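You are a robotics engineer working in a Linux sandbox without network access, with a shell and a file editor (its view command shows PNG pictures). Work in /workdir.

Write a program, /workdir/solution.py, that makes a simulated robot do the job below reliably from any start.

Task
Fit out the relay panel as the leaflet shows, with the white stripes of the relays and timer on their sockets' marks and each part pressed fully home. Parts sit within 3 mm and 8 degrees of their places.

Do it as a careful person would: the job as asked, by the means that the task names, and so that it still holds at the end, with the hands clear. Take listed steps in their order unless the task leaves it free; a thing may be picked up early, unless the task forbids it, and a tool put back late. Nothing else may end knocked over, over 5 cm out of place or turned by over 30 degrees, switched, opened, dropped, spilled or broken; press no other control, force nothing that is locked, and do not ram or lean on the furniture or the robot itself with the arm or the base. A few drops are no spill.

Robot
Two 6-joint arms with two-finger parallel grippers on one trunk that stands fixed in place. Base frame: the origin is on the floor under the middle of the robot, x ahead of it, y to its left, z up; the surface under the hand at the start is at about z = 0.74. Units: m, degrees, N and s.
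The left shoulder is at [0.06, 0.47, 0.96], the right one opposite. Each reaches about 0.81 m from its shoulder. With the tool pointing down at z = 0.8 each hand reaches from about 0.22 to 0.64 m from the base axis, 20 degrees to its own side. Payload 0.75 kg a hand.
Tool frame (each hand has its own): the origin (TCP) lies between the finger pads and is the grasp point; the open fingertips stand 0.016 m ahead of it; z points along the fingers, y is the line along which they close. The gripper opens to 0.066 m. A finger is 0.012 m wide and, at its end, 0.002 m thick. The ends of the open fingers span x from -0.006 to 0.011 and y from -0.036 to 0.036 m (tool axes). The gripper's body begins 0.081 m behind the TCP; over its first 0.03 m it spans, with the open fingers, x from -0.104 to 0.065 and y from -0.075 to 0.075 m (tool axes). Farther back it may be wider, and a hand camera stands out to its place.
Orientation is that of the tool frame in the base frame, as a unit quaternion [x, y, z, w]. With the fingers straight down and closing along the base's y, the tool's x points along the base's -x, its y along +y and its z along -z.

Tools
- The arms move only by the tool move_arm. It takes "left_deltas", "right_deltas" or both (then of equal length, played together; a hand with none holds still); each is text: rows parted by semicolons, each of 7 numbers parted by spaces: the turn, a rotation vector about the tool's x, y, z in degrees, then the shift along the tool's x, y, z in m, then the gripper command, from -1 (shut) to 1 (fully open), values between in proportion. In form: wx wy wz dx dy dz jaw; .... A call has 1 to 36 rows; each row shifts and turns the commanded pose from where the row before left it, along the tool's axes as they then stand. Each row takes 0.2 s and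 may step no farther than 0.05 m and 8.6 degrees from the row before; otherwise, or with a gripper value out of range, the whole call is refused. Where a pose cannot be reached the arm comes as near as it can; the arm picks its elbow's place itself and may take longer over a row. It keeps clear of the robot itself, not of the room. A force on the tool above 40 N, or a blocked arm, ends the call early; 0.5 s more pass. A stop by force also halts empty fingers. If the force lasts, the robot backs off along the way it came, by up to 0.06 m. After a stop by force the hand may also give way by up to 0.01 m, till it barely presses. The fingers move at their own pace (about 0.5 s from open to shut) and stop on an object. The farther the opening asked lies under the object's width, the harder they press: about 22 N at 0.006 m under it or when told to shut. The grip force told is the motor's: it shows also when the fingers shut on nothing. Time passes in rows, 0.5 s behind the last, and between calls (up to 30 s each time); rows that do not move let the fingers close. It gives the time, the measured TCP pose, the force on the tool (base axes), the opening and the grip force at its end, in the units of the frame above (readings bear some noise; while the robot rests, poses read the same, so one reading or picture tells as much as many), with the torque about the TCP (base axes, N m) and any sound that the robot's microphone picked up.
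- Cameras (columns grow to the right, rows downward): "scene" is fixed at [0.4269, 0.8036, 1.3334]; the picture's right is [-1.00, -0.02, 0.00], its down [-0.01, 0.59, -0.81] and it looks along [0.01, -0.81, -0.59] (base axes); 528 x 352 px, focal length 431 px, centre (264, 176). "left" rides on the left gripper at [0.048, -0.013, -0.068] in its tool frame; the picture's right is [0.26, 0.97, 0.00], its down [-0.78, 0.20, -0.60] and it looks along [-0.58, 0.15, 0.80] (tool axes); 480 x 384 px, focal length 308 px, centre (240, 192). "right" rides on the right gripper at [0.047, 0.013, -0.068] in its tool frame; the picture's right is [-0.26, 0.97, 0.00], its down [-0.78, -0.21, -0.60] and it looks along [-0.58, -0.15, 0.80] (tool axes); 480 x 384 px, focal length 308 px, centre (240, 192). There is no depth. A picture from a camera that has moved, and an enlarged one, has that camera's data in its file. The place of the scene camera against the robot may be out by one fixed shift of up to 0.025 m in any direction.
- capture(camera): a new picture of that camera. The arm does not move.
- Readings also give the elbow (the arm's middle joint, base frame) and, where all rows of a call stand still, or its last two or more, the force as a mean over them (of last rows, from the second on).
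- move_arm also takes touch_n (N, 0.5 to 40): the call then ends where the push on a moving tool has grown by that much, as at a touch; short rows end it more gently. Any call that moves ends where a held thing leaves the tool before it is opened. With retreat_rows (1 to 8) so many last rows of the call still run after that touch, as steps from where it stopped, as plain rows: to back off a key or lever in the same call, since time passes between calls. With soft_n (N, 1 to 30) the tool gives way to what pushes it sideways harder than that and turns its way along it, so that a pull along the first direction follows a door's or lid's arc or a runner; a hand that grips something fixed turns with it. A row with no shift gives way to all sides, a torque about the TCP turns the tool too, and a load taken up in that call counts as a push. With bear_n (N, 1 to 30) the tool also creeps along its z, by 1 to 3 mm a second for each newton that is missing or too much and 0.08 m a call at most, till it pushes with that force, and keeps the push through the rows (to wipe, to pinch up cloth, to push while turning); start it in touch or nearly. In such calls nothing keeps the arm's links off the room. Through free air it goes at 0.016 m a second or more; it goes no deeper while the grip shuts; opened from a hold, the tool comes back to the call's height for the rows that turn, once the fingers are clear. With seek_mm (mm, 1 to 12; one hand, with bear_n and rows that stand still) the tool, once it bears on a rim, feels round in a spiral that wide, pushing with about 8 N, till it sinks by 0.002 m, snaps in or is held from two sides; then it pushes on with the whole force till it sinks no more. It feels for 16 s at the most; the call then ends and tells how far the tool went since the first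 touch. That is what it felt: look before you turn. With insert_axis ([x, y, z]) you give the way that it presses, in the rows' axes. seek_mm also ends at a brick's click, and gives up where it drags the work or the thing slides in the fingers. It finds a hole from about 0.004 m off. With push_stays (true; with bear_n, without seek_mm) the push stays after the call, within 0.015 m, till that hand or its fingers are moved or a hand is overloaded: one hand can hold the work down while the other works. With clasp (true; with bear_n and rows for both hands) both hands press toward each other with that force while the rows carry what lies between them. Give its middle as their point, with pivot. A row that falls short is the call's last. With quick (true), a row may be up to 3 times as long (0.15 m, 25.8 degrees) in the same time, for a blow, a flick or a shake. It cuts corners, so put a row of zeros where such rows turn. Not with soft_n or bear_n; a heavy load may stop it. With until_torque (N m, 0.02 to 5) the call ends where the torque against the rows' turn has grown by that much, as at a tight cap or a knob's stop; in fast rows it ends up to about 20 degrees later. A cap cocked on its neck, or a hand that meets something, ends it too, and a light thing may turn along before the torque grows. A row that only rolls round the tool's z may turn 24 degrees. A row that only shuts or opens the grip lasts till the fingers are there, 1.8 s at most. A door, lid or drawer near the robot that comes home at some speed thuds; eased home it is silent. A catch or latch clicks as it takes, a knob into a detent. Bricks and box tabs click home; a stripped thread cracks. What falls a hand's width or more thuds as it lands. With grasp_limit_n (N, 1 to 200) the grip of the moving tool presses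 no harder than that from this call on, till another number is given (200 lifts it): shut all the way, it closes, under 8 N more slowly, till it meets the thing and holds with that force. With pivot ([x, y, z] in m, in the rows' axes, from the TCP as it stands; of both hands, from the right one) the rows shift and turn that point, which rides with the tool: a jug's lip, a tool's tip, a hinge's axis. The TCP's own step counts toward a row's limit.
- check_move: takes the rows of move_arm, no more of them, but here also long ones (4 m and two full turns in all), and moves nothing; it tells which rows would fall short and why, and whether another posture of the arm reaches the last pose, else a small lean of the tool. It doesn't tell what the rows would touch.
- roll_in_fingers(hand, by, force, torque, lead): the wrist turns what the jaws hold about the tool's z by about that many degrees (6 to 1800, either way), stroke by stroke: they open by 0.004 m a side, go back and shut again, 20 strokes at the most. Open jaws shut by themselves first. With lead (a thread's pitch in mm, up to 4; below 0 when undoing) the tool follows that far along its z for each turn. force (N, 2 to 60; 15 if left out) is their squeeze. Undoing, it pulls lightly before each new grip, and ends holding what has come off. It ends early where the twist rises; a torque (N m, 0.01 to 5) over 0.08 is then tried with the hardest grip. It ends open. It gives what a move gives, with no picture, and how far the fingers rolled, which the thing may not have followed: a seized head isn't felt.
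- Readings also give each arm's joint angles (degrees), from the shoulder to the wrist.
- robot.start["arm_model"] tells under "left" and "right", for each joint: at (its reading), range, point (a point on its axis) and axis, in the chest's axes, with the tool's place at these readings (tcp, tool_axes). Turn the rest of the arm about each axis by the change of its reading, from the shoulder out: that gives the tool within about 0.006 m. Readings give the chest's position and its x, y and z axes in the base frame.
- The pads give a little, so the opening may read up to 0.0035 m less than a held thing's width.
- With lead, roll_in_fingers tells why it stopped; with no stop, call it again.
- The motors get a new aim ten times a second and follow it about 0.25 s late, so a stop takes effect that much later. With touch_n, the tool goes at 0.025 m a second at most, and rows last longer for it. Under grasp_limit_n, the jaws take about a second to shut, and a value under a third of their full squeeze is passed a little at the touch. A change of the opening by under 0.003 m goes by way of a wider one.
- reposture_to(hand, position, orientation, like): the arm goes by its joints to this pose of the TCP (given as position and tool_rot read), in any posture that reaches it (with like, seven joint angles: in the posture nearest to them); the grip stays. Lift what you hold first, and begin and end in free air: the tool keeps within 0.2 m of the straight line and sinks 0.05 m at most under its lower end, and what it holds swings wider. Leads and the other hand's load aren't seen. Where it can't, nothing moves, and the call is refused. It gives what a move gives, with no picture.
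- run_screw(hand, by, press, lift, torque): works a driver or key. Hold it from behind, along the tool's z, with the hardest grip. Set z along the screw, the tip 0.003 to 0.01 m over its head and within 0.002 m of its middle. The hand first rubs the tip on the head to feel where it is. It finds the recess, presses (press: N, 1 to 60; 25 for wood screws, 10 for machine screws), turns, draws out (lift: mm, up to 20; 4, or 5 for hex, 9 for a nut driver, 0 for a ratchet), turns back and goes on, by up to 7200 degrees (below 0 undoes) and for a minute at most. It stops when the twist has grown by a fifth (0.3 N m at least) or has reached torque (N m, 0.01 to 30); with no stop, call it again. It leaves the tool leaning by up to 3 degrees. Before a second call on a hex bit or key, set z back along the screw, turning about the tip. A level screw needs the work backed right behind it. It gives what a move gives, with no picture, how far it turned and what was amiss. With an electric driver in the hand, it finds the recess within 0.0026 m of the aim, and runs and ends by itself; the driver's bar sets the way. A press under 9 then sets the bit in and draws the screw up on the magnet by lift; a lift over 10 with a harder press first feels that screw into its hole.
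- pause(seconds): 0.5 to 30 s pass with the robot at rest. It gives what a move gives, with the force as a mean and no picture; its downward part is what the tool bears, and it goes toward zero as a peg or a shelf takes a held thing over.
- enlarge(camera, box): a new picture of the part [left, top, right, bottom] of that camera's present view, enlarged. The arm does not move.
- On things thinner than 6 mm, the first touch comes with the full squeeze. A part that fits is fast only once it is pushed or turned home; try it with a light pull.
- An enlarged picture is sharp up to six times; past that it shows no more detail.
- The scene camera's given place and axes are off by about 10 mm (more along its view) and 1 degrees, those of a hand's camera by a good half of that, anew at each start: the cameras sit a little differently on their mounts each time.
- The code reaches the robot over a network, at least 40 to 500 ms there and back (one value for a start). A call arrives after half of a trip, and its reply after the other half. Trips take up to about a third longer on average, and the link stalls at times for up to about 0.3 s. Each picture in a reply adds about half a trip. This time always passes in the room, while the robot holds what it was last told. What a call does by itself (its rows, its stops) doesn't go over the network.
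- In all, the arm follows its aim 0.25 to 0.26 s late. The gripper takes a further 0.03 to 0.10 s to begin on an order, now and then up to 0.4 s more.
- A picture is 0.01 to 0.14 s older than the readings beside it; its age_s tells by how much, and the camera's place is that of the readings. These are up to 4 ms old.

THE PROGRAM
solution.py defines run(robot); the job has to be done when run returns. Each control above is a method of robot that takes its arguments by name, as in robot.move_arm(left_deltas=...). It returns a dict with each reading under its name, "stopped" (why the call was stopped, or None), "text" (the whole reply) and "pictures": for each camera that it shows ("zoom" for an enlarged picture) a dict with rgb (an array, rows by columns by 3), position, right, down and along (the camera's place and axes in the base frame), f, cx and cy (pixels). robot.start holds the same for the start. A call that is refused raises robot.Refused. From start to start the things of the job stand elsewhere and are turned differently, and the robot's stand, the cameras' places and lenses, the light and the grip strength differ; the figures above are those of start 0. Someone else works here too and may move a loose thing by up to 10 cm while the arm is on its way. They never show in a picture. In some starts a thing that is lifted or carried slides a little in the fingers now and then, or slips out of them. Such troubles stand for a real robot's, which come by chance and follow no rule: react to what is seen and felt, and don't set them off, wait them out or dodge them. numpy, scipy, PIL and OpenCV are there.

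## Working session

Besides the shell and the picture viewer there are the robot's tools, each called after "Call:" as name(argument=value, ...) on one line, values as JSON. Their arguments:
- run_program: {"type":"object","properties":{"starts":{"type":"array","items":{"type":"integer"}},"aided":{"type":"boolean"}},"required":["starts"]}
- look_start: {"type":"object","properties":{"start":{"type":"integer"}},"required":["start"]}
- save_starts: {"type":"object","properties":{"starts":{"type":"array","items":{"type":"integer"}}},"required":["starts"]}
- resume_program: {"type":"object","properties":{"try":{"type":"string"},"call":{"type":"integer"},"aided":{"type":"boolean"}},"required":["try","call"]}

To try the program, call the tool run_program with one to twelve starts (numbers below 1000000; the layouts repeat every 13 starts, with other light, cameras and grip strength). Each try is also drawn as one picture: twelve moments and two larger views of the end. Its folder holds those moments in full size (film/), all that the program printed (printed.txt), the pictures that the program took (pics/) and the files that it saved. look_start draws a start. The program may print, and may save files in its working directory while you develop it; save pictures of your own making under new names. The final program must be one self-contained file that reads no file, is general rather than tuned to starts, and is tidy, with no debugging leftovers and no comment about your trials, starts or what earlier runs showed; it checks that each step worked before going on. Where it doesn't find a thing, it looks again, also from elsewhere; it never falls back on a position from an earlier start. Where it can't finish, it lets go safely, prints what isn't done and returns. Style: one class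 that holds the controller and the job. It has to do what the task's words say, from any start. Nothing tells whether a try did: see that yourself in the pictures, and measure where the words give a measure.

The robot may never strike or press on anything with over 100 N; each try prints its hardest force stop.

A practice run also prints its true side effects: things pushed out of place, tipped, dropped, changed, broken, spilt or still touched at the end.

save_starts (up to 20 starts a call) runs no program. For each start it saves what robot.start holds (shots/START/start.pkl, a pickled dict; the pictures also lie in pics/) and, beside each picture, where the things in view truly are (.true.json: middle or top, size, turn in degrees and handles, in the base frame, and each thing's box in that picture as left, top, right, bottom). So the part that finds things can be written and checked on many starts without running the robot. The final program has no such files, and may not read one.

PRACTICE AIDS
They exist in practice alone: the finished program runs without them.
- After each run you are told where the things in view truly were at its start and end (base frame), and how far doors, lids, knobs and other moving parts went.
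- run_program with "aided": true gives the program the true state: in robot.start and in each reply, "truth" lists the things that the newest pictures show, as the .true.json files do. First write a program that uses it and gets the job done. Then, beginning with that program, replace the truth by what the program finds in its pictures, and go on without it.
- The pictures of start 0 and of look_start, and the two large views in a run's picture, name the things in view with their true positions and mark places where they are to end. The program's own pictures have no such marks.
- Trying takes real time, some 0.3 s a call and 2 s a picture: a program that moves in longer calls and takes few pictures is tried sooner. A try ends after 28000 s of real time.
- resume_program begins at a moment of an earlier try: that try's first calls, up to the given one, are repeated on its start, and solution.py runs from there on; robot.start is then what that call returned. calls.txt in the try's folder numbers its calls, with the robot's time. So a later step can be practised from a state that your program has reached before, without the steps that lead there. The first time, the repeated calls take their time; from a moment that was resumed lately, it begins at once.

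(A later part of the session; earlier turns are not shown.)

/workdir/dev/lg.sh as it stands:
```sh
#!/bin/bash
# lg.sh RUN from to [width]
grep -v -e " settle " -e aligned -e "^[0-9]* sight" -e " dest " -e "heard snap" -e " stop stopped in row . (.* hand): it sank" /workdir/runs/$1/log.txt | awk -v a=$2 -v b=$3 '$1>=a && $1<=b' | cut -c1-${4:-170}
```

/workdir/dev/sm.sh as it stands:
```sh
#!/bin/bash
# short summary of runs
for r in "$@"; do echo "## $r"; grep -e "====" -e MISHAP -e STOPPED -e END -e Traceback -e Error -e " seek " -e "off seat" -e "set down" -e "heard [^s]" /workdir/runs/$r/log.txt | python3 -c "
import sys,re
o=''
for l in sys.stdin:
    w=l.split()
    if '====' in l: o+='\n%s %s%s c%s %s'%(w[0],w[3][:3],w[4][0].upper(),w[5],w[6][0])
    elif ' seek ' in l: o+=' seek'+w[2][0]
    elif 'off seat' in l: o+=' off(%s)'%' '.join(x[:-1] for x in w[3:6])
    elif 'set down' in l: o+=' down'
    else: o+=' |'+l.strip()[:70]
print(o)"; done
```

```bash
cd /workdir; grep -v -e aligned -e "^[0-9]* sight" runs/023_start68/log.txt | awk '$1>=1378 && $1<=1735' | cut -c1-175 | grep -v settle
```

```text
1378 inspect [166, 167] blaP g 1.00 o 0.80 from blaP 0.75 1.00 2 moved [-0.7 2.4 0.8] 3 err [ 0.4 1. -0.5] tilt 3 2 yaw -90.00 -89 
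1378 off seat 0.24 1.77 2.14 True
1378 ==== MOVE blue relay 0.76 left [474.2 215.6 766.8] call 655 cpu 123 real 1141
1386 hover [168] bluR g 0.54 o 0.77 moved [-0.5 -0.4 0.6] 0 err [ 77.4 -70.1 11.4] tilt 90 69 yaw 57.00 90 [ 0.6 -0.3 -0.6 -1. ]
1394 shut 32.30 32.80 [ 0.5 1.1 -0.4] 22.30
1395 dest 0.53 True
1406 measure [169, 170] bluR g 0.54 o 0.71 moved [-0. -0.4 0.2] 0 err [ 178.5 -127.3 75.5] tilt 90 0 yaw 57.00 -89 [ 0.6 -0.3 -0.6 -1. ]
1406 dest -0.96 True
1410 measure [171, 172] bluR g 0.54 o 0.73 moved [ 0.4 0.5 -0.6] 0 err [ 182.2 -127.5 45.5] tilt 90 0 yaw 57.00 -89 [ 1. -0.7 -0.7 -0.6]
1410 pre [-0.5 0.4 17.5 0. 0.6 0.2]
1428 stop None []
1428 seek False [ 0.5 -1.3 -0.4 -1.4 1.3 -0.6]
1428 measure [173, 174] bluR g 0.54 o 0.77 moved [-0.4 0.6 0.6] 1 err [ 183. -128. 28.3] tilt 90 1 yaw 57.00 -90 [ 1.3 -1. -0.7 -0.6]
1430 push 3.00 [ 0.7 -0.2] 0.25 [-5.8, 3.2, 13.2] False
1431 push 7.00 [0.3 0.1] 0.03 [-10.0, 3.7, 14.6] False
1432 push 11.00 [0.3 0. ] -0.05 [-6.1, 3.8, 17.7] False
1433 push 15.00 [ 0.3 -0. ] -0.13 [-7.4, 3.8, 17.8] False
1434 push 19.00 [0.2 0.1] -0.14 [-13.4, 5.1, 19.2] False
1435 push 23.00 [0.3 0.1] -0.24 [-9.2, 3.1, 21.3] False
1436 push 27.00 [0.3 0.1] -0.25 [-4.9, 2.2, 24.9] False
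1437 push 31.00 [0.4 0.1] -0.34 [-7.6, 3.4, 26.5] False
1438 push 35.00 [0.4 0.1] -0.44 [-3.3, 1.5, 27.4] False
1439 push 39.00 [ 0.4 -0.2] -0.65 [-7.1, 2.6, 29.2] False
1440 push 43.00 [ 0.4 -0.2] -0.75 [-7.7, 1.4, 30.2] False
1441 push 47.00 [ 0.3 -0.2] -1.07 [-9.9, 1.2, 31.0] False
1460 inspect [175, 176] bluR g 0.50 o 0.72 from bluR 0.54 0.45 3 moved [-0.3 0.1 16.7] 178 err [ 182.5 -128. 43.8] tilt 90 178 yaw 57.00 89 [ 0.7 -0.4 0. 0. ]
1460 ==== MOVE blue relay 6.60 left [578.7 157.2 799.8] call 696 cpu 128 real 1221
1471 hover [177] bluR g 0.50 o 0.74 moved [-1.1 -0.5 -0.1] 0 err [ 181.5 -128.4 43.6] tilt 90 178 yaw 57.00 89 [ 0.7 -0.4 0. 0. ]
1478 shut 32.30 32.80 [ 0.3 0.1 -0.3] 22.10
1480 STOPPED stopped in row 5 (left hand): the force on the tool passed its limit at 40 N (the readings are from after the []
1480 dest 5.76 False
1482 STOPPED stopped in row 4 (left hand): the force on the tool passed its limit at 40 N (the readings are from after the []
1482 MISHAP stopped in row 4 (left hand): the force on the tool passed its limit at 40 N (the readings are from after the stop); the commanded pose is now the measured one
1484 STOPPED stopped in row 5 (left hand): the force on the tool passed its limit at 40 N (the readings are from after the []
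1500 inspect [178, 179] bluR g 0.41 o 0.82 from bluR 0.50 0.04 3 moved [ 11.7 0.6 -21.6] 179 err [ 196.9 -130.2 40.9] tilt 90 0 yaw 57.00 -90 [ 1.4 -0.6 -0.5 -0.9]
1500 ==== MOVE blue relay 0.40 left [593.1 155. 796.9] call 717 cpu 132 real 1258
1509 hover [180] bluR g 0.41 o 0.74 moved [ 0.5 -0.4 0.7] 0 err [ 197.4 -130.7 41.5] tilt 90 0 yaw 57.00 -90 [ 1.4 -0.6 -0.5 -0.9]
1516 shut 32.30 32.80 [0.4 0.2 0.3] 22.30
1518 dest 0.17 True
1524 measure [181, 182] bluR g 0.41 o 0.73 moved [-0.8 0.2 0.3] 0 err [ 179. -123.9 61.5] tilt 90 1 yaw 57.00 -89 [ 1.4 -0.6 -0.5 -0.9]
1524 dest -1.33 True
1527 measure [183, 184] bluR g 0.41 o 0.69 moved [ 0.3 0.1 -0.5] 0 err [ 182.1 -127.9 49.3] tilt 90 0 yaw 57.00 -90 [ 1.7 -0.8 -0.5 -0.5]
1527 pre [-0.6 -0.2 21.3 -0.3 0.6 -0.3]
1532 stop stopped in row 3 (left hand): it sank and bears again, or is held from two sides; the commanded pose is now th []
1532 seek False [ 1.7 -0.6 -0.2 0.2 -0.8 0. ]
1532 measure [185, 186] bluR g 0.41 o 0.72 moved [-0.7 0.2 0.9] 2 err [ 183.2 -128.3 28.7] tilt 90 1 yaw 57.00 -89 [ 2. -0.9 -0.6 -0.3]
1533 push 3.00 [ 0.9 -0.5] 0.68 [5.4, -3.6, 1.3] False
1534 push 7.00 [0.1 0.1] 0.49 [2.7, -3.3, 2.8] False
1535 push 11.00 [0.1 0.1] 0.38 [2.9, -1.9, 1.5] False
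1536 push 15.00 [-0.1 0.2] 0.40 [0.8, -0.7, 3.9] False
1537 push 19.00 [-0.4 0.3] 0.39 [1.7, -0.8, 3.7] False
1538 push 23.00 [-0.4 0.3] 0.19 [3.7, -3.6, 9.4] False
1539 push 27.00 [-0.3 0.3] 0.08 [6.3, -4.8, 9.5] False
1540 push 31.00 [-0.3 0.3] 0.07 [2.5, -1.9, 12.5] False
1541 push 35.00 [-0.4 0.2] -0.02 [1.3, -1.0, 12.0] False
1542 push 39.00 [-0.4 0.2] -0.02 [1.2, -0.7, 14.2] False
1543 push 43.00 [-0.5 0.1] -0.14 [6.1, -4.1, 17.8] False
1544 push 47.00 [-0.5 0.1] -0.23 [5.7, -2.6, 17.9] False
1560 inspect [187, 188] bluR g 0.49 o 0.69 from bluR 0.41 0.46 3 moved [-0. 0.1 11.8] 179 err [ 181.8 -127.7 40.1] tilt 90 179 yaw 57.00 90 [ 0.3 -0.3 -0.1 0. ]
1564 more [ 0.2 -0.2 -0.1 -0.3]
1575 more [ 0.8 -0.1 -0. -0.2]
1575 ==== MOVE blue relay 6.55 left [578. 157.5 796.1] call 762 cpu 138 real 1327
1585 hover [191] bluR g 0.49 o 0.76 moved [ 0.4 -0.6 0.2] 0 err [ 182.2 -128.3 40.2] tilt 90 179 yaw 57.00 90 [ 0.8 -0.1 -0. -0.2]
1592 shut 32.30 32.80 [-0.8 0.3 0.4] 22.20
1594 dest 5.76 False
1604 measure [192, 193] bluR g 0.49 o 0.49 moved [-0.6 -1.2 -0.4] 4 err [ -48.7 -199.3 36.8] tilt 90 93 yaw 57.00 121 [ 0.8 -0.1 -0. -0.2]
1604 dest 4.60 False
1604 dest 4.60 False
1611 measure [194, 195] bluR g 0.49 o 0.52 moved [0.5 1.3 0.9] 0 err [ -51.3 -194.9 27.8] tilt 90 90 yaw 57.00 149 [ 0.8 -0.1 -0. -0.2]
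1611 dest 4.58 False
1620 set down 0.77
1643 inspect [196, 197] bluR g 0.72 o 0.83 from bluR 0.49 0.45 3 moved [-7.2 -9.8 -0.7] 178 err [ -53.6 -211. 0.6] tilt 90 89 yaw 57.00 -31 [ 1.7 -0.3 -0.3 -0.3]
1643 ==== MOVE blue relay 1.24 left [342.6 74.2 756.6] call 793 cpu 147 real 1386
1658 hover [198] bluR g 0.72 o 0.82 moved [ 0.1 -0.1 0.7] 0 err [ -53.5 -211.1 1.4] tilt 90 89 yaw 57.00 -31 [ 1.7 -0.3 -0.3 -0.3]
1666 shut 32.30 32.80 [-0.4 0.1 -0.2] 22.50
1667 dest 0.58 True
1677 measure [199, 200] bluR g 0.72 o 0.72 moved [-0.1 0.7 -0.3] 0 err [ 181.7 -125. 78.4] tilt 90 0 yaw 57.00 -89 [ 1.7 -0.3 -0.3 -0.3]
1677 dest -0.92 True
1680 measure [201, 202] bluR g 0.72 o 0.75 moved [0.2 0.2 0. ] 0 err [ 183.2 -126.4 49. ] tilt 90 0 yaw 57.00 -89 [ 1.1 -0.3 -0.5 -0.4]
1682 pre [-0.7 0.7 19.8 0.2 0.1 0.4]
1700 stop None []
1700 seek False [ 0.6 -0.3 -1. -0.5 -2.2 -1.2]
1700 measure [203, 204] bluR g 0.72 o 0.71 moved [-0.2 0.4 0.9] 2 err [ 182.2 -127.6 27.9] tilt 90 0 yaw 57.00 -90 [ 0.7 -0.3 -0.8 -0.5]
1702 push 3.00 [-0.3 0.2] -0.12 [9.4, -4.3, 5.6] False
1703 push 7.00 [-0.3 0.5] -0.00 [7.0, -2.3, 7.8] False
1704 push 11.00 [-0.3 0.6] 0.03 [6.8, -2.0, 8.9] False
1705 push 15.00 [-0.4 0.6] -0.02 [8.8, -3.2, 9.8] False
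1706 push 19.00 [-0.4 0.6] -0.02 [7.7, -3.2, 12.6] False
1707 push 23.00 [-0.3 0.6] -0.02 [8.3, -0.9, 14.6] False
1708 push 27.00 [-0.5 0.6] -0.21 [7.9, -2.3, 16.4] False
1709 push 31.00 [-0.6 0.5] -0.19 [6.8, -1.4, 22.0] False
1710 push 35.00 [-0.5 0.5] -0.34 [6.7, -2.2, 21.5] False
1711 push 39.00 [-0.5 0.4] -0.35 [8.2, -4.2, 24.2] False
1712 push 43.00 [-0.4 0.3] -0.56 [7.6, -3.2, 24.6] False
1713 push 47.00 [-0.5 0.3] -0.55 [6.9, -2.5, 27.8] False
1730 inspect [205, 206] bluR g 0.50 o 0.72 from bluR 0.72 0.44 3 moved [ 0.6 -1.1 14. ] 179 err [ 182.4 -128.5 41.7] tilt 90 179 yaw 57.00 90 [ 0.6 -0.3 0. -0. ]
1730 ==== MOVE blue relay 6.61 left [578.7 156.7 797.7] call 836 cpu 153 real 1461
```

```bash
cd /workdir && cat src/d_arm.py src/e_plan.py
```

```text
# ---------------------------------------------------------------- the arms' geometry

SIDE = {"left": 1, "right": -1}
OTHER = {"left": "right", "right": "left"}
SHOULDER = {hand: np.array([0.06, 0.47 * side, 0.96]) for hand, side in SIDE.items()}
ELBOW_AHEAD, UPPER_ARM, FOREARM, HAND = 0.0595, 0.3, 0.3, 0.1997
STRETCH = 0.602
FULL_OPENING = 0.066
PARKED = np.array([0.0, -35, 115, 0, 90, 0])
SPRINGS = np.array([250, 330, 280, 65, 110, 30])


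def forward(hand, angles):
    """Tool pose for joint angles in degrees."""
    waist, shoulder, elbow, twist, wrist, roll = np.moveaxis(angles, -1, 0)
    return (shift(*SHOULDER[hand]) @ turn("z", waist) @ turn("y", shoulder) @ shift(ELBOW_AHEAD, 0, UPPER_ARM)
            @ turn("y", elbow) @ shift(z=FOREARM) @ turn("z", twist) @ turn("y", wrist) @ turn("z", roll)
            @ shift(z=HAND))


def wrist_of(hand, tool):
    return tool[..., :3, 3] - HAND * tool[..., :3, 2] - SHOULDER[hand]


def joints(hand, tool):
    """Joint angles for a tool pose; a pose out of reach is drawn toward the shoulder."""
    x, y, z = np.moveaxis(wrist_of(hand, tool), -1, 0)
    out = np.minimum(np.hypot(x, y), np.sqrt(np.maximum(STRETCH ** 2 - z ** 2, 0)))
    upper, kink = np.hypot(ELBOW_AHEAD, UPPER_ARM), np.arctan2(ELBOW_AHEAD, UPPER_ARM)
    bend = np.arccos(np.clip((out ** 2 + z ** 2 - upper ** 2 - FOREARM ** 2) / (2 * upper * FOREARM), -1, 1))
    lean = np.arctan2(out, z) - np.arctan2(FOREARM * np.sin(bend), upper + FOREARM * np.cos(bend))
    waist = np.arctan2(y, x)
    forearm = turn("z", np.degrees(waist)) @ turn("y", np.degrees(lean + bend))
    rest = np.swapaxes(forearm, -1, -2) @ tool
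    return np.degrees(np.stack([waist, lean - kink, bend + kink, np.arctan2(rest[..., 1, 2], rest[..., 0, 2]),
                                np.arccos(np.clip(rest[..., 2, 2], -1, 1)),
                                np.arctan2(rest[..., 2, 1], -rest[..., 2, 0])], -1))


def strain(hand, tool):
    """How near a pose takes the arm to its limits: 0 is easy, infinite is out of reach."""
    waist, _, elbow, twist, wrist, roll = np.abs(np.moveaxis(joints(hand, tool), -1, 0))
    near = np.array([ramp(norm(wrist_of(hand, tool)), 0.54, 0.595), ramp(elbow, 130, 150), ramp(waist, 90, 110),
                     ramp(twist, 60, 120), ramp(wrist, 35, 14), ramp(wrist, 105, 120), ramp(roll, 150, 168)])
    return np.where(near.max(0) < 1, (near ** 2).sum(0), np.inf)


def droop(angles):
    """How far gravity pulls each joint past its command, after a move downward."""
    shoulder, elbow, _, wrist = np.moveaxis(np.radians(angles[..., 1:5]), -1, 0)
    reach = np.stack([np.sin(shoulder + 0.2), np.sin(shoulder + elbow), np.sin(shoulder + elbow + wrist)], -1)
    return reach @ np.array([[0, 0.5, 0, 0, 0, 0], [0, 0.3, 0.1, 0, 0, 0], [0, 0.1, 0.1, 0, 0.1, 0]])


def pushing(hand, tool, depth):
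    """The pose to aim at, about `depth` lower, so that the soft joints push straight down from this one."""
    angles = joints(hand, tool)
    levers = (forward(hand, angles + 0.01 * np.eye(6))[:, 2, 3] - forward(hand, angles)[2, 3]) / 0.01
    return forward(hand, angles - depth * levers / SPRINGS / (levers ** 2 / SPRINGS).sum())


def between(a, b, shares):
    """Poses along the straight way from a to b."""
    return a @ nudge(offset(a, b) * np.asarray(shares)[:, None])


def paced(path, stride):
    """Picks the rows of a move from a finely divided path, so that it starts and ends gently."""
    steps = offset(path[:-1], path[1:])
    along = np.r_[0, np.cumsum(np.maximum(norm(steps[:, :3]) / stride, norm(steps[:, 3:]) / np.radians(7.5)))]
    count = int(along[-1]) + 4
    pace = np.minimum(np.minimum(np.arange(1, count + 1) / 2, np.arange(count, 0, -1) / 4), 1)
    place = np.interp(np.cumsum(pace) / pace.sum() * along[-1], along, np.arange(len(path)))
    index = np.minimum(place.astype(int), len(steps) - 1)
    return path[index] @ nudge(steps[index] * (place - index)[:, None])


def hand_points(opening):
    """Points on the fingers and, with some room to spare, round the gripper, its camera and the wrist."""
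    def grid(x0, x1, y0, y1, z, step):
        xs, ys = (np.linspace(a, b, int((b - a) / step) + 2) for a, b in ((x0, x1), (y0, y1)))
        return [(x, y, z) for x in xs for y in ys]

    levels, spans = (-72, -47, -28, 17), ((-33, -33, -19, -1), (33, 33, 18, 8), (0, 2, 4, 0), (36, 32, 23, 2))
    finger = np.array([point for z in (17, 14, 11, 8, 4, 0, -5, -10, -16, -22, -28, -37, -47, -60)
                       for point in grid(*(np.interp(z, levels, span) for span in spans), z, 10)])
    finger = finger * MM + [0, opening / 2, 0]
    body = (grid(-44, 30, -86, 86, -67, 13) + grid(-44, 30, -86, 86, -100, 22) + grid(42, 71, -30, 30, -63, 13)
            + grid(42, 71, -30, 30, -90, 15) + grid(-110, -50, -29, 29, -89, 15) + grid(-127, -60, -29, 29, -108, 20))
    for z in (-130, -165, -200, -235):
        body += grid(-48, 35, -40, 40, z, 28)
    return np.vstack([finger, finger * [1, -1, 1], np.array(body) * MM])


# ---------------------------------------------------------------- calibration

JOINT_DOUBT = [0.9, 0.5, 0.5, 3.0, 2.5, 3.0]
MOUNT_DOUBT = [0.15 * MM] * 3 + [np.radians(0.3)] * 3


def panel_pose(errors):
    return shift(errors[0], errors[1], TABLE) @ turn("z", errors[2])


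def arm_errors(errors, hand):
    """A hand's joint offsets and the nudge of its camera, out of all the calibrated numbers."""
    return errors[3:].reshape(2, 2, 6)[list(SIDE).index(hand)]


def calibrate(errors, mounts, sightings):
    """Finds the panel's place and the arms' errors that explain where the cameras saw the panel."""
    doubt = np.r_[1, 1, 30, (JOINT_DOUBT + MOUNT_DOUBT) * 2]
    stacks = {hand: [np.array(column) for column in zip(*seen)] for hand, seen in sightings.items() if seen}

    def misfits(guess):
        rows = []
        for hand, (angles, cameras, scales) in stacks.items():
            offsets, mount = arm_errors(guess, hand)
            expected = forward(hand, angles + offsets) @ nudge(mount) @ mounts[hand]
            rows.append(scales @ offset(expected, panel_pose(guess) @ cameras)[..., None])
        return np.concatenate(rows)[..., 0]

    for outlier in (1e6, 100, 20):
        now = misfits(errors)
        rates = np.array([(misfits(errors + step) - now).ravel() / 1e-4 for step in np.diag(doubt) * 1e-4])
        weighted = rates * np.repeat(1 / (1 + (now ** 2).sum(1) / outlier), 6)
        errors = errors - doubt * np.linalg.solve(weighted @ rates.T + np.eye(len(doubt)),
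                                                  weighted @ now.ravel() + errors / doubt)
    return errors


# ---------------------------------------------------------------- the height of things on the bench

CELL = 0.002
MAP_CORNER = np.array([0.15, -0.8])
MAP_SIZE = (420, 792)


def cells(points):
    return ((points[..., :2] - MAP_CORNER) / CELL)[..., ::-1]


def bare_map():
    """The bench, and the robot's own base at its near edge."""
    heights = np.full(MAP_SIZE, TABLE, np.float32)
    heights[:int((0.19 - MAP_CORNER[0]) / CELL)] = 0.84
    return heights


def raise_map(heights, solids, frame):
    """Enters the solids, standing at this pose, in a map of heights."""
    for rings, _ in solids:
        rings = apply(frame, rings)
        normals, anchors = facets(rings)
        at = cells(rings.reshape(-1, 3))[:, ::-1]
        box = tuple(slice(*np.clip([int(low), int(high) + 2], 0, size))
                    for low, high, size in zip(at.min(0), at.max(0), MAP_SIZE))
        ground = np.moveaxis(np.mgrid[box], 0, -1) * CELL + MAP_CORNER
        rise = np.where(np.abs(normals[:, 2]) < 1e-6, 1e-6, normals[:, 2])
        level = ((normals * anchors).sum(1) - ground @ normals[:, :2].T) / rise
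        top, bottom = level[..., rise > 0].min(-1), level[..., rise < 0].max(-1)
        heights[box] = np.maximum(heights[box], np.where(top > bottom, top, 0))
    return heights


def padded(heights, margin):
    """The map with everything grown sideways by the margin."""
    size = 2 * round(margin / CELL) + 1
    return cv2.dilate(heights, cv2.getStructuringElement(cv2.MORPH_ELLIPSE, (size, size)))


def headroom(heights, frames, points):
    """How far the points stand above the map, at the least, for each of the poses."""
    placed = apply(frames, points)
    return (placed[..., 2] - np.maximum(lookup(heights, cells(placed).clip(0)), TABLE)).min(-1)


def finger_plane(tool):
    """The steepest way up along which the fingers slide past what lies between them."""
    return unit(UP - tool[:3, 1] * tool[2, 1])


# ---------------------------------------------------------------- where to look from

CAMERA = np.array([0.048, 0, -0.068])
NEAR = (0.2, 0.27, 0.35, 0.45)
FAR = (0.3, 0.36, 0.45)


def viewing_poses(hand, point, distance, slant):
    """Tool poses that show the point between the open fingers, `slant` degrees off the tool's axis."""
    bearing = np.degrees(np.arctan2(*(point - SHOULDER[hand])[1::-1]))
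    lean, swing, roll = (grid.ravel() for grid in np.meshgrid(
        np.arange(-24, 85, 12), np.arange(-36, 37, 12), np.arange(-160, 161, 20)))
    ahead = CAMERA + distance * turn("y", -slant)[:3, 2]
    tools = (pose(at=point) @ turn("z", bearing) @ turn("y", 180 - lean) @ turn("x", swing) @ turn("z", roll)
             @ pose(at=-ahead))
    return tools[strain(hand, tools) < 0.8]


def sight_lines(tools, point):
    return unit(apply(tools, CAMERA[None])[..., 0, :] - point)


def survey_poses(hand, panel):
    """Poses, high over the bench, that show a hand's side of the work place from several directions."""
    side, chosen = SIDE[hand], []
    for x, y, toward in ((0, 0, (0, 0.7)), (0, 0, (-0.7, 0)), (-0.16, 0.02, (0, 0)), (-0.16, 0.18, (0, -0.3)),
                         (-0.16, 0.33, (0, 0.1)), (-0.12, 0.2, (0.4, 0.3)), (0, 0.17, (0, 0)), (0, 0.33, (-0.3, -0.4)),
                         (0.13, 0.3, (0, 0)), (0.13, 0.18, (-0.2, 0.6)), (0.14, 0.05, (0, 0)),
                         (0.13, 0.2, (-0.7, -0.2))):
        point = apply(panel, np.array([[x, y * side, 0]]))[0]
        tools = np.concatenate([viewing_poses(hand, point, distance, 21) for distance in (0.35, 0.4)])
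        tools = tools[tools[:, 2, 3] > np.where(tools[:, 0, 3] > panel[0, 3] + 0.06, 1.03, 0.98)]
        if len(tools):
            wanted = unit(np.array([toward[0], toward[1] * side, 1]))
            cost = norm(sight_lines(tools, point) - wanted) + 0.1 * strain(hand, tools)
            chosen.append(tools[np.argmin(cost + np.abs(joints(hand, tools)[:, 5]) / 1500)])
    return chosen


def arm_points(hand, tool):
    """Points along the middle of an arm, from its shoulder to its tool."""
    angles = joints(hand, tool)
    elbow = turn("z", angles[..., 0]) @ turn("y", angles[..., 1]) @ shift(ELBOW_AHEAD, 0, UPPER_ARM)
    knots = [0 * elbow[..., :3, 3], elbow[..., :3, 3], wrist_of(hand, tool), tool[..., :3, 3] - SHOULDER[hand]]
    return SHOULDER[hand] + np.concatenate([np.linspace(a, b, 6, axis=-2) for a, b in zip(knots, knots[1:])], -2)


def hand_solids(opening):
    """The fingers, the gripper with its cameras and the wrist, in the tool's frame."""
    return finger_solids(opening) + [
        block(0, 0, 48, opening / MM + 64, -72, -50, "black"), block(-7, 0, 64, 162, -98, -72, "black"),
        block(56, 0, 24, 56, -92, -64, "black"), block(-82, 0, 80, 50, -140, -92, "black"),
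        block(-12, 0, 64, 66, -240, -98, "black")]


def in_sight(eyes, points, heights, blockers=()):
    """For each eye, the share of the points that neither things on the bench nor the solids hide from it."""
    rays = unit(eyes[:, None] - points)
    steps = points[:, None] + rays[:, :, None] * np.r_[np.arange(6, 60, 6), np.arange(60, 220, 16)][:, None] * MM
    clear = steps[..., 2] > lookup(heights, cells(steps))
    for rings in blockers:
        normals, anchors = facets(rings)
        clear &= (steps @ normals.T > (normals * anchors).sum(1) + 2 * MM).any(-1)
    return clear.all(-1).mean(-1)


def lookout(hand, now, points, heights, clutter, shun, elevation, distances, busy=None):
    """The cost of the best pose from which a hand's camera sees the points, and that pose.

    It looks from another side than the eyes in `shun`. `busy` is the other hand's pose and opening, if that stays.
    """
    site = points.mean(0)
    tools = np.concatenate([viewing_poses(hand, site, distance, 21) for distance in distances])
    eyes = apply(tools, CAMERA[None])[:, 0]
    lines = unit(eyes - site)
    costs = (norm(eyes - site) + np.abs(np.degrees(np.arcsin(lines[:, 2])) - elevation) / 60
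             + 0.3 * strain(hand, tools) + np.abs(joints(hand, tools) - joints(hand, now)).max(-1) / 500)
    for eye in shun:
        costs += ramp(lines @ unit(eye - site), 0.5, 1) ** 2
    if busy:
        costs[arms_apart(hand, tools, busy[0]) < 0.21] = np.inf
    index = np.argsort(costs)[:min(np.isfinite(costs).sum(), 600)]
    blanket = padded(np.maximum(heights, clutter).clip(TABLE + 0.055), 0.03)
    index = index[headroom(blanket, tools[index], hand_points(FULL_OPENING)[::3]) > 0.04]
    if not len(index):
        return np.inf, None
    blockers = [apply(busy[0], rings) for rings, _ in hand_solids(busy[1])] if busy else ()
    costs = costs[index] - 2.5 * in_sight(eyes[index], points, heights, blockers)
    return costs.min(), tools[index[costs.argmin()]]


def arms_apart(hand, tools, other):
    """For each pose of a hand, how near the middle of its arm comes to that of the other arm."""
    return norm(arm_points(hand, tools)[:, :, None] - arm_points(OTHER[hand], other)).min((1, 2))
```

```bash
cd /workdir && cat src/b_models.py dev/u.py dev/t_views.py dev/rep.py
```

```text
# ---------------------------------------------------------------- the things of the job
# The panel's x points away from the robot. A part's frame is that of its seat on the panel.

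ALONG_X = turn("y", 90)
FUSE_SEATS = [(-42, 102), (-42, 62), (-42, 22)]
PLUG_SEATS = {"red": (-18, -36), "yellow": (-18, -96), "blue": (-62, -36), "black": (-62, -96)}
RELAY_SEATS = [(50, 93), (50, 31), (50, -31), (50, -93)]
RELAY_RESTS = [(x, y) for x in (-61, 5) for y in (202, 268)]
PLUG_RESTS = [(80, y) for y in (174, 218, 262, 306)]
HOLDER_TOP = 17
ENTRY = {"fuse": 12.6 * MM, "cover": 19 * MM, "plug": 15.3 * MM, "relay": 12.8 * MM}


def panel_solids():
    solids = [block(0, 0, 176, 262, 0, 6.8, "white", 3)]
    solids += [rod(81 * a, 124 * b, 3.4, 6.8, 8, "steel") for a in (-1, 1) for b in (-1, 1)]
    for x, y in RELAY_SEATS:
        solids += [block(x, y, 58, 46.2, 7, 15, "black"), block(x, y, 34.6, 33, 15, 24.2, "black", 1.5),
                   block(x - 14.7, y, 5.9, 7.7, 24.2, 24.4, "white"), rod(x, y, 4.1, 24.2, 24.3, "black")]
        for side in (-1, 1):
            solids += [block(x + side * 23.1, y + end, 11.7, 1.6, 15, 18.5, "black") for end in (-22.4, 22.4)]
            solids += [rod(x + side * 23.2, y + 11.13 * (k - 1.5), 2.9, 17.1, 17.2, "steel") for k in range(4)]
    for x, y in FUSE_SEATS:
        solids.append(block(x, y, 71.6, 35.7, 7, 17, "black"))
        for side in (-1, 1):
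            solids += [block(x + side * 21, y, 8.9, 13.9, 17, 21.7, "brass"),
                       block(x + side * 27.9, y, 1.9, 11.8, 17, 33.8, "black")]
            solids += [block(x + side * 21, y + jaw, 8.9, 3.1, 17, 34.2, "brass") for jaw in (-9.3, 9.3)]
    for colour, (x, y) in PLUG_SEATS.items():
        solids.append(block(x, y, 19.8, 39.8, 7, 24.6, colour, 2))
        for pin in (-9.5, 9.5):
            solids += [rod(x, y + pin, 3.3, 24.9, 25, "brass"), rod(x, y + pin, 1.95, 25, 25.1, "black")]
    return solids


def holder_solids():
    """The wooden holders that are screwed down beside the panel."""
    solids = [block(-28, 235, 124, 124, 0, HOLDER_TOP, "wood"), block(80, 240, 44, 164, 0, HOLDER_TOP, "wood"),
              block(-60, -240, 44, 128, 0, 6.3, "wood")]
    solids += [rod(x, y, 11.8, HOLDER_TOP, HOLDER_TOP + 0.1, "clear") for x, y in RELAY_RESTS]
    solids += [block(x, y, 25.6, 5.6, HOLDER_TOP, HOLDER_TOP + 0.1, "black") for x, y in PLUG_RESTS]
    return solids + [block(-60 + x, -240 + y + side, 6.4, 2, 6.3, 12, "wood")
                     for x in (-18, 18) for y in (-46, 0, 46) for side in (-9, 9)]


def fuse_solids(colour):
    return [rod(0, 0, 6.85, -15.6, 15.6, colour, ALONG_X), rod(0, 0, 7.18, 15.6, 25.35, "steel", ALONG_X),
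            rod(0, 0, 7.18, -25.35, -15.6, "steel", ALONG_X)]


def cover_solids(colour):
    return [block(0, 0, 64, 27.9, 0, 23.3, colour), block(0, 0, 30, 12, 23.3, 35.3, colour, 2.5),
            block(0, 0, 30, 12, 35.3, 35.4, "white", 2.5)]


def plug_solids(colour):
    return [block(0, 0, 13, 31, 0, 22.1, colour, 2.5),
            block(0, 0, 1.6, 19, 22.1, 22.2, "black" if colour == "yellow" else "white"),
            rod(0, -9.5, 1.9, -15.3, 0, "steel", sides=8), rod(0, 9.5, 1.9, -15.3, 0, "steel", sides=8)]


def relay_solids(colour):
    """A relay, or with a grey case the timer. The pins come last."""
    stripe = np.array([(0.3, -3.55), (50.8, -3.55), (50.8, 3.55), (0.3, 3.55)])
    solids = [block(0, 0, 32.8, 32.8, 0, 5.1, "black", 2),
              block(0, 0, 32.7, 32.7, 5.1, 49.2, "clear" if colour == "blue" else colour, 1.5),
              block(0, 0, 32.8, 32.8, 49.2, 50.8, colour, 1.5), block(-12.2, 0, 9.3, 7.1, 50.8, 51, "white"),
              prism(stripe, 16.6, 16.8, "steel", turn("y", -90)), rod(0, 0, 3.85, -12.8, 0, "black", sides=8)]
    if colour == "grey":
        solids.append(rod(3.8, 0, 9.2, 50.8, 55, "black"))
    return solids + [rod(8.6 * np.cos(angle), 8.6 * np.sin(angle), 1.35, -10.8, 0, "steel", sides=6)
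                     for angle in np.radians(np.arange(22.5, 360, 45))]


def finger_solids(opening):
    """The tapering ends of the two fingers and then their shafts, in the tool's frame."""
    def ring(x0, x1, y0, y1, z):
        return [(x0, y0, z), (x1, y0, z), (x1, y1, z), (x0, y1, z)]

    rings = np.array([ring(-29, 28, 4.3, 29, -50), ring(-17.8, 16.7, 4.3, 21.2, -28), ring(-2, 8, 0, 1.75, 16)])
    rings = rings * MM + [0, opening / 2, 0]
    return [(piece, "black") for pair in (rings[1:], rings[:2]) for piece in (pair, pair[:, ::-1] * [1, -1, 1])]


STATION = panel_solids() + holder_solids()
SHAPES = {"fuse": fuse_solids, "cover": cover_solids, "plug": plug_solids, "relay": relay_solids}


@functools.cache
def rough_panel():
    model = make_model(panel_solids(), 9)
    open_above = ~hidden(model, 9 * UP, model["spots"] + model["spot_normals"] * 1e-4)
    return {**model, **{name: model[name][open_above] for name in ("spots", "spot_normals", "colours")}}


@functools.cache
def kind_of(shape, colour):
    """What is known of one kind of part."""
    solids = SHAPES[shape](colour)
    fine = make_model(solids, 1.2)
    return {"shape": shape, "colour": colour, "solids": solids, "fine": fine,
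            "rough": make_model(solids[:-8] if shape == "relay" else solids, 3),
            "middle": (fine["corners"].min(0) + fine["corners"].max(0)) / 2}


def steps_of_job():
    """The kinds of part and their seats on the panel, in the leaflet's order."""
    steps = [("fuse", colour, at, 28.8) for colour, at in zip(("green", "green", "red"), FUSE_SEATS)]
    steps += [("cover", "grey", at, 17) for at in FUSE_SEATS]
    steps += [("plug", colour, at, 25.3) for colour, at in PLUG_SEATS.items()]
    steps += [("relay", colour, at, 24.9) for colour, at in zip(("blue", "orange", "blue", "grey"), RELAY_SEATS)]
    return [(kind_of(shape, colour), shift(x * MM, y * MM, z * MM)) for shape, colour, (x, y), z in steps]


def middle_of(part):
    return apply(part["pose"], part["kind"]["middle"][None])[0]


def bodies(parts):
    return [(part["kind"]["solids"], part["pose"]) for part in parts]


def others(parts, *left_out):
    return [part for part in parts if not any(part is other for other in left_out)]


def lacking(parts):
    """The kinds of which the job needs more than these parts."""
    needed = [kind for kind, _ in steps_of_job()]
    return [kind for kind in {id(kind): kind for kind in needed}.values()
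            if sum(part["kind"] is kind for part in parts) < sum(other is kind for other in needed)]
import os; os.environ['OPENBLAS_NUM_THREADS']='1'
import sys,pickle,time,glob
from PIL import Image
for _f in sorted(glob.glob('/workdir/src/*.py')): exec(compile(open(_f).read(),_f,'exec'))
np.set_printoptions(precision=2,suppress=True,linewidth=170)
U=np.array([1e3]*3+[57.3]*3)
def draw(view,items,scale=1,box=None,col=(255,0,255)):
    im=cv2.resize(view['rgb'],None,fx=scale,fy=scale,interpolation=cv2.INTER_CUBIC)
    fr=cv2.resize(view['free'],im.shape[1::-1],interpolation=cv2.INTER_NEAREST);im[fr==0]=im[fr==0]//2+np.uint8([50,0,0])
    for model,T in items:
        M=inverse(view['camera'])@T;idx=visible_edges(model,inverse(M)[:3,3]);Y=apply(M,model['points'][idx])
        for u,v in (project(view,Y[Y[:,2]>0.01])+0.5)*scale-0.5:
            if abs(u)<1e4 and abs(v)<1e4: cv2.circle(im,(int(u*16),int(v*16)),10,col,-1,cv2.LINE_AA,4)
    if box is not None: im=im[int(box[1]*scale):int(box[3]*scale),int(box[0]*scale):int(box[2]*scale)]
    return im
def crop(view,p,half=0.05,n=200):
    Y=apply(inverse(view['camera']),np.array([p]))[0];c=project(view,Y);k=n/2/(half*view['f']/Y[2])
    A=np.array([[k,0,n/2-k*c[0]],[0,k,n/2-k*c[1]]])
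    return dict(balance=view.get('balance'),burnt=view.get('burnt'),rgb=cv2.warpAffine(view['rgb'],A,(n,n),flags=cv2.INTER_CUBIC),free=cv2.warpAffine(view['free'],A,(n,n),flags=cv2.INTER_NEAREST),camera=view['camera'],f=view['f']*k,centre=A@np.r_[view['centre'],1])
def sheet(ims,cols,out='/workdir/view/a.png',labels=None):
    h,w=ims[0].shape[:2];S=np.zeros((-(-len(ims)//cols)*h,cols*w,3),np.uint8)
    for i,im in enumerate(ims):
        im=np.ascontiguousarray(im if im.shape[:2]==(h,w) else cv2.resize(im,(w,h)))
        if labels:
            for c,t in(((0,0,0),3),((255,255,0),1)): cv2.putText(im,str(labels[i]),(2,12),0,.42,c,t,cv2.LINE_AA)
        S[i//cols*h:i//cols*h+h,i%cols*w:i%cols*w+w]=im
    Image.fromarray(S).save(out)
def nominal(start,h):
    m=start['arm_model'][h];u,_,vt=np.linalg.svd(np.array(m['tool_axes']).T)
    return inverse(pose(u@vt,np.array(m['tcp'])+[0,0,.96]))@camera_of(start['pictures'][h])
def kind_named(n):
    if 'timer' in n: return kind_of('relay','grey')
    if 'fuse cover' in n: return kind_of('cover','grey')
    for s in('fuse','plug','relay'):
        if n.endswith(s): return kind_of(s,n.split()[0])
def truths(P,T):
    d=P[:3,3]-[round((P[0,3]-.03)/.05)*.05+.03,round((P[1,3]-.01)/.05)*.05+.01,.74];out=[]
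    for t in T:
        if kind_named(t['name']) and not any(norm(t['centre']+d-o[1])<.01 for o in out): out.append((kind_named(t['name']),t['centre']+d,t))
    return out

def unpack(v):
    if v['rgb'].ndim==1: v['rgb']=cv2.imdecode(v['rgb'],1);v['free']=cv2.imdecode(v['free'],0)
    return v
def load(k):
    P,V,T=pickle.load(open(f'/workdir/dev/sv/{k}.pkl','rb'))
    for v in V: unpack(v);v['burnt']=(v['rgb'].max(2)>=248).mean()>.2
    for h in SIDE:
        W=[v for v in V if v['hand']==h];b=balance_of(W,P)
        for v in W: v['balance']=b
    return P,V,T,raise_map(bare_map(),STATION,P)
def nm(kd): return kd['colour'][:3]+kd['shape'][0].upper()
def rd(run):
    f=open(glob.glob(f'/workdir/runs/{run}/data.pkl')[0],'rb');D={'view':[],'fit':[],'state':[],'move':[],'cal':[]}
    while 1:
        try: x=pickle.load(f)
        except Exception: break
        D[x[0]].append(x[1] if x[0]=='view' else x[1:])
    if D['cal']:
        D['P']=D['cal'][0][0];D['ns']=len(D['cal'][0][1]);D['fx']=raise_map(bare_map(),STATION,D['P'])
        for v,(c,b) in zip(D['view'],D['cal'][0][1]): v['camera']=c;v['balance']=b
    return D
def state(D,t):
    s=[s for s in D['state'] if s[0]<=t+.6][-1];C=cv2.resize(s[3].astype(np.float32),MAP_SIZE[::-1],interpolation=0);C[C<TABLE+.002]=TABLE
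    return [dict(kind=a,pose=D['P']@b,home=True) for a,b in steps_of_job()][-s[1]:],[{**p,'kind':kind_of(*p['kind'])} for p in s[2]],C
"""RUN cols size n...: views with their fits (size 0 = whole picture)"""
exec(open('/workdir/dev/u.py').read())
ims=[];L=[];size=int(sys.argv[3]);D=rd(sys.argv[1])
for a in sys.argv[4:]:
    if '_' in a: D=rd(a);continue
    n=int(a);v=unpack(D['view'][n]);it=[]
    for w,V,s,c,T,g in D['fit']:
        for k,cam in V:
            if k==n: v['camera']=cam;it=[(kind_of(s,c)['rough' if size else 'fine'],T)];m=middle_of(dict(kind=kind_of(s,c),pose=T))
    ims.append(draw(crop(v,m,.045,size) if size and it else v,it));L.append(n)
sheet(ims,int(sys.argv[2]),labels=L)
"""replace(file, name, text): swaps a top-level def or a method by name"""
import re
def put(p,text):
    p='/workdir/src/'+p;s=open(p).read()
    ind=re.match(r'\n*( *)',text).group(1)
    for chunk in re.split(r'\n+(?=%sdef )'%ind,text.strip('\n')):
        name=re.match(r' *def (\w+)',chunk).group(1)
        m=re.search(r'^%sdef %s\(.*?(?=\n+%s[^ \n]|\n*\Z)'%(ind,name,' {0,%d}'%len(ind)),s,re.S|re.M)
        s=s[:m.start()]+chunk+s[m.end():] if m else s.rstrip('\n')+('\n\n' if ind else '\n\n\n')+chunk+'\n'
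    open(p,'w').write(s)
def sub(p,*pairs):
    p='/workdir/src/'+p if '/' not in p else p;s=open(p).read()
    for a,b in zip(pairs[::2],pairs[1::2]):
        assert a in s,a
        s=s.replace(a,b)
    open(p,'w').write(s)
```

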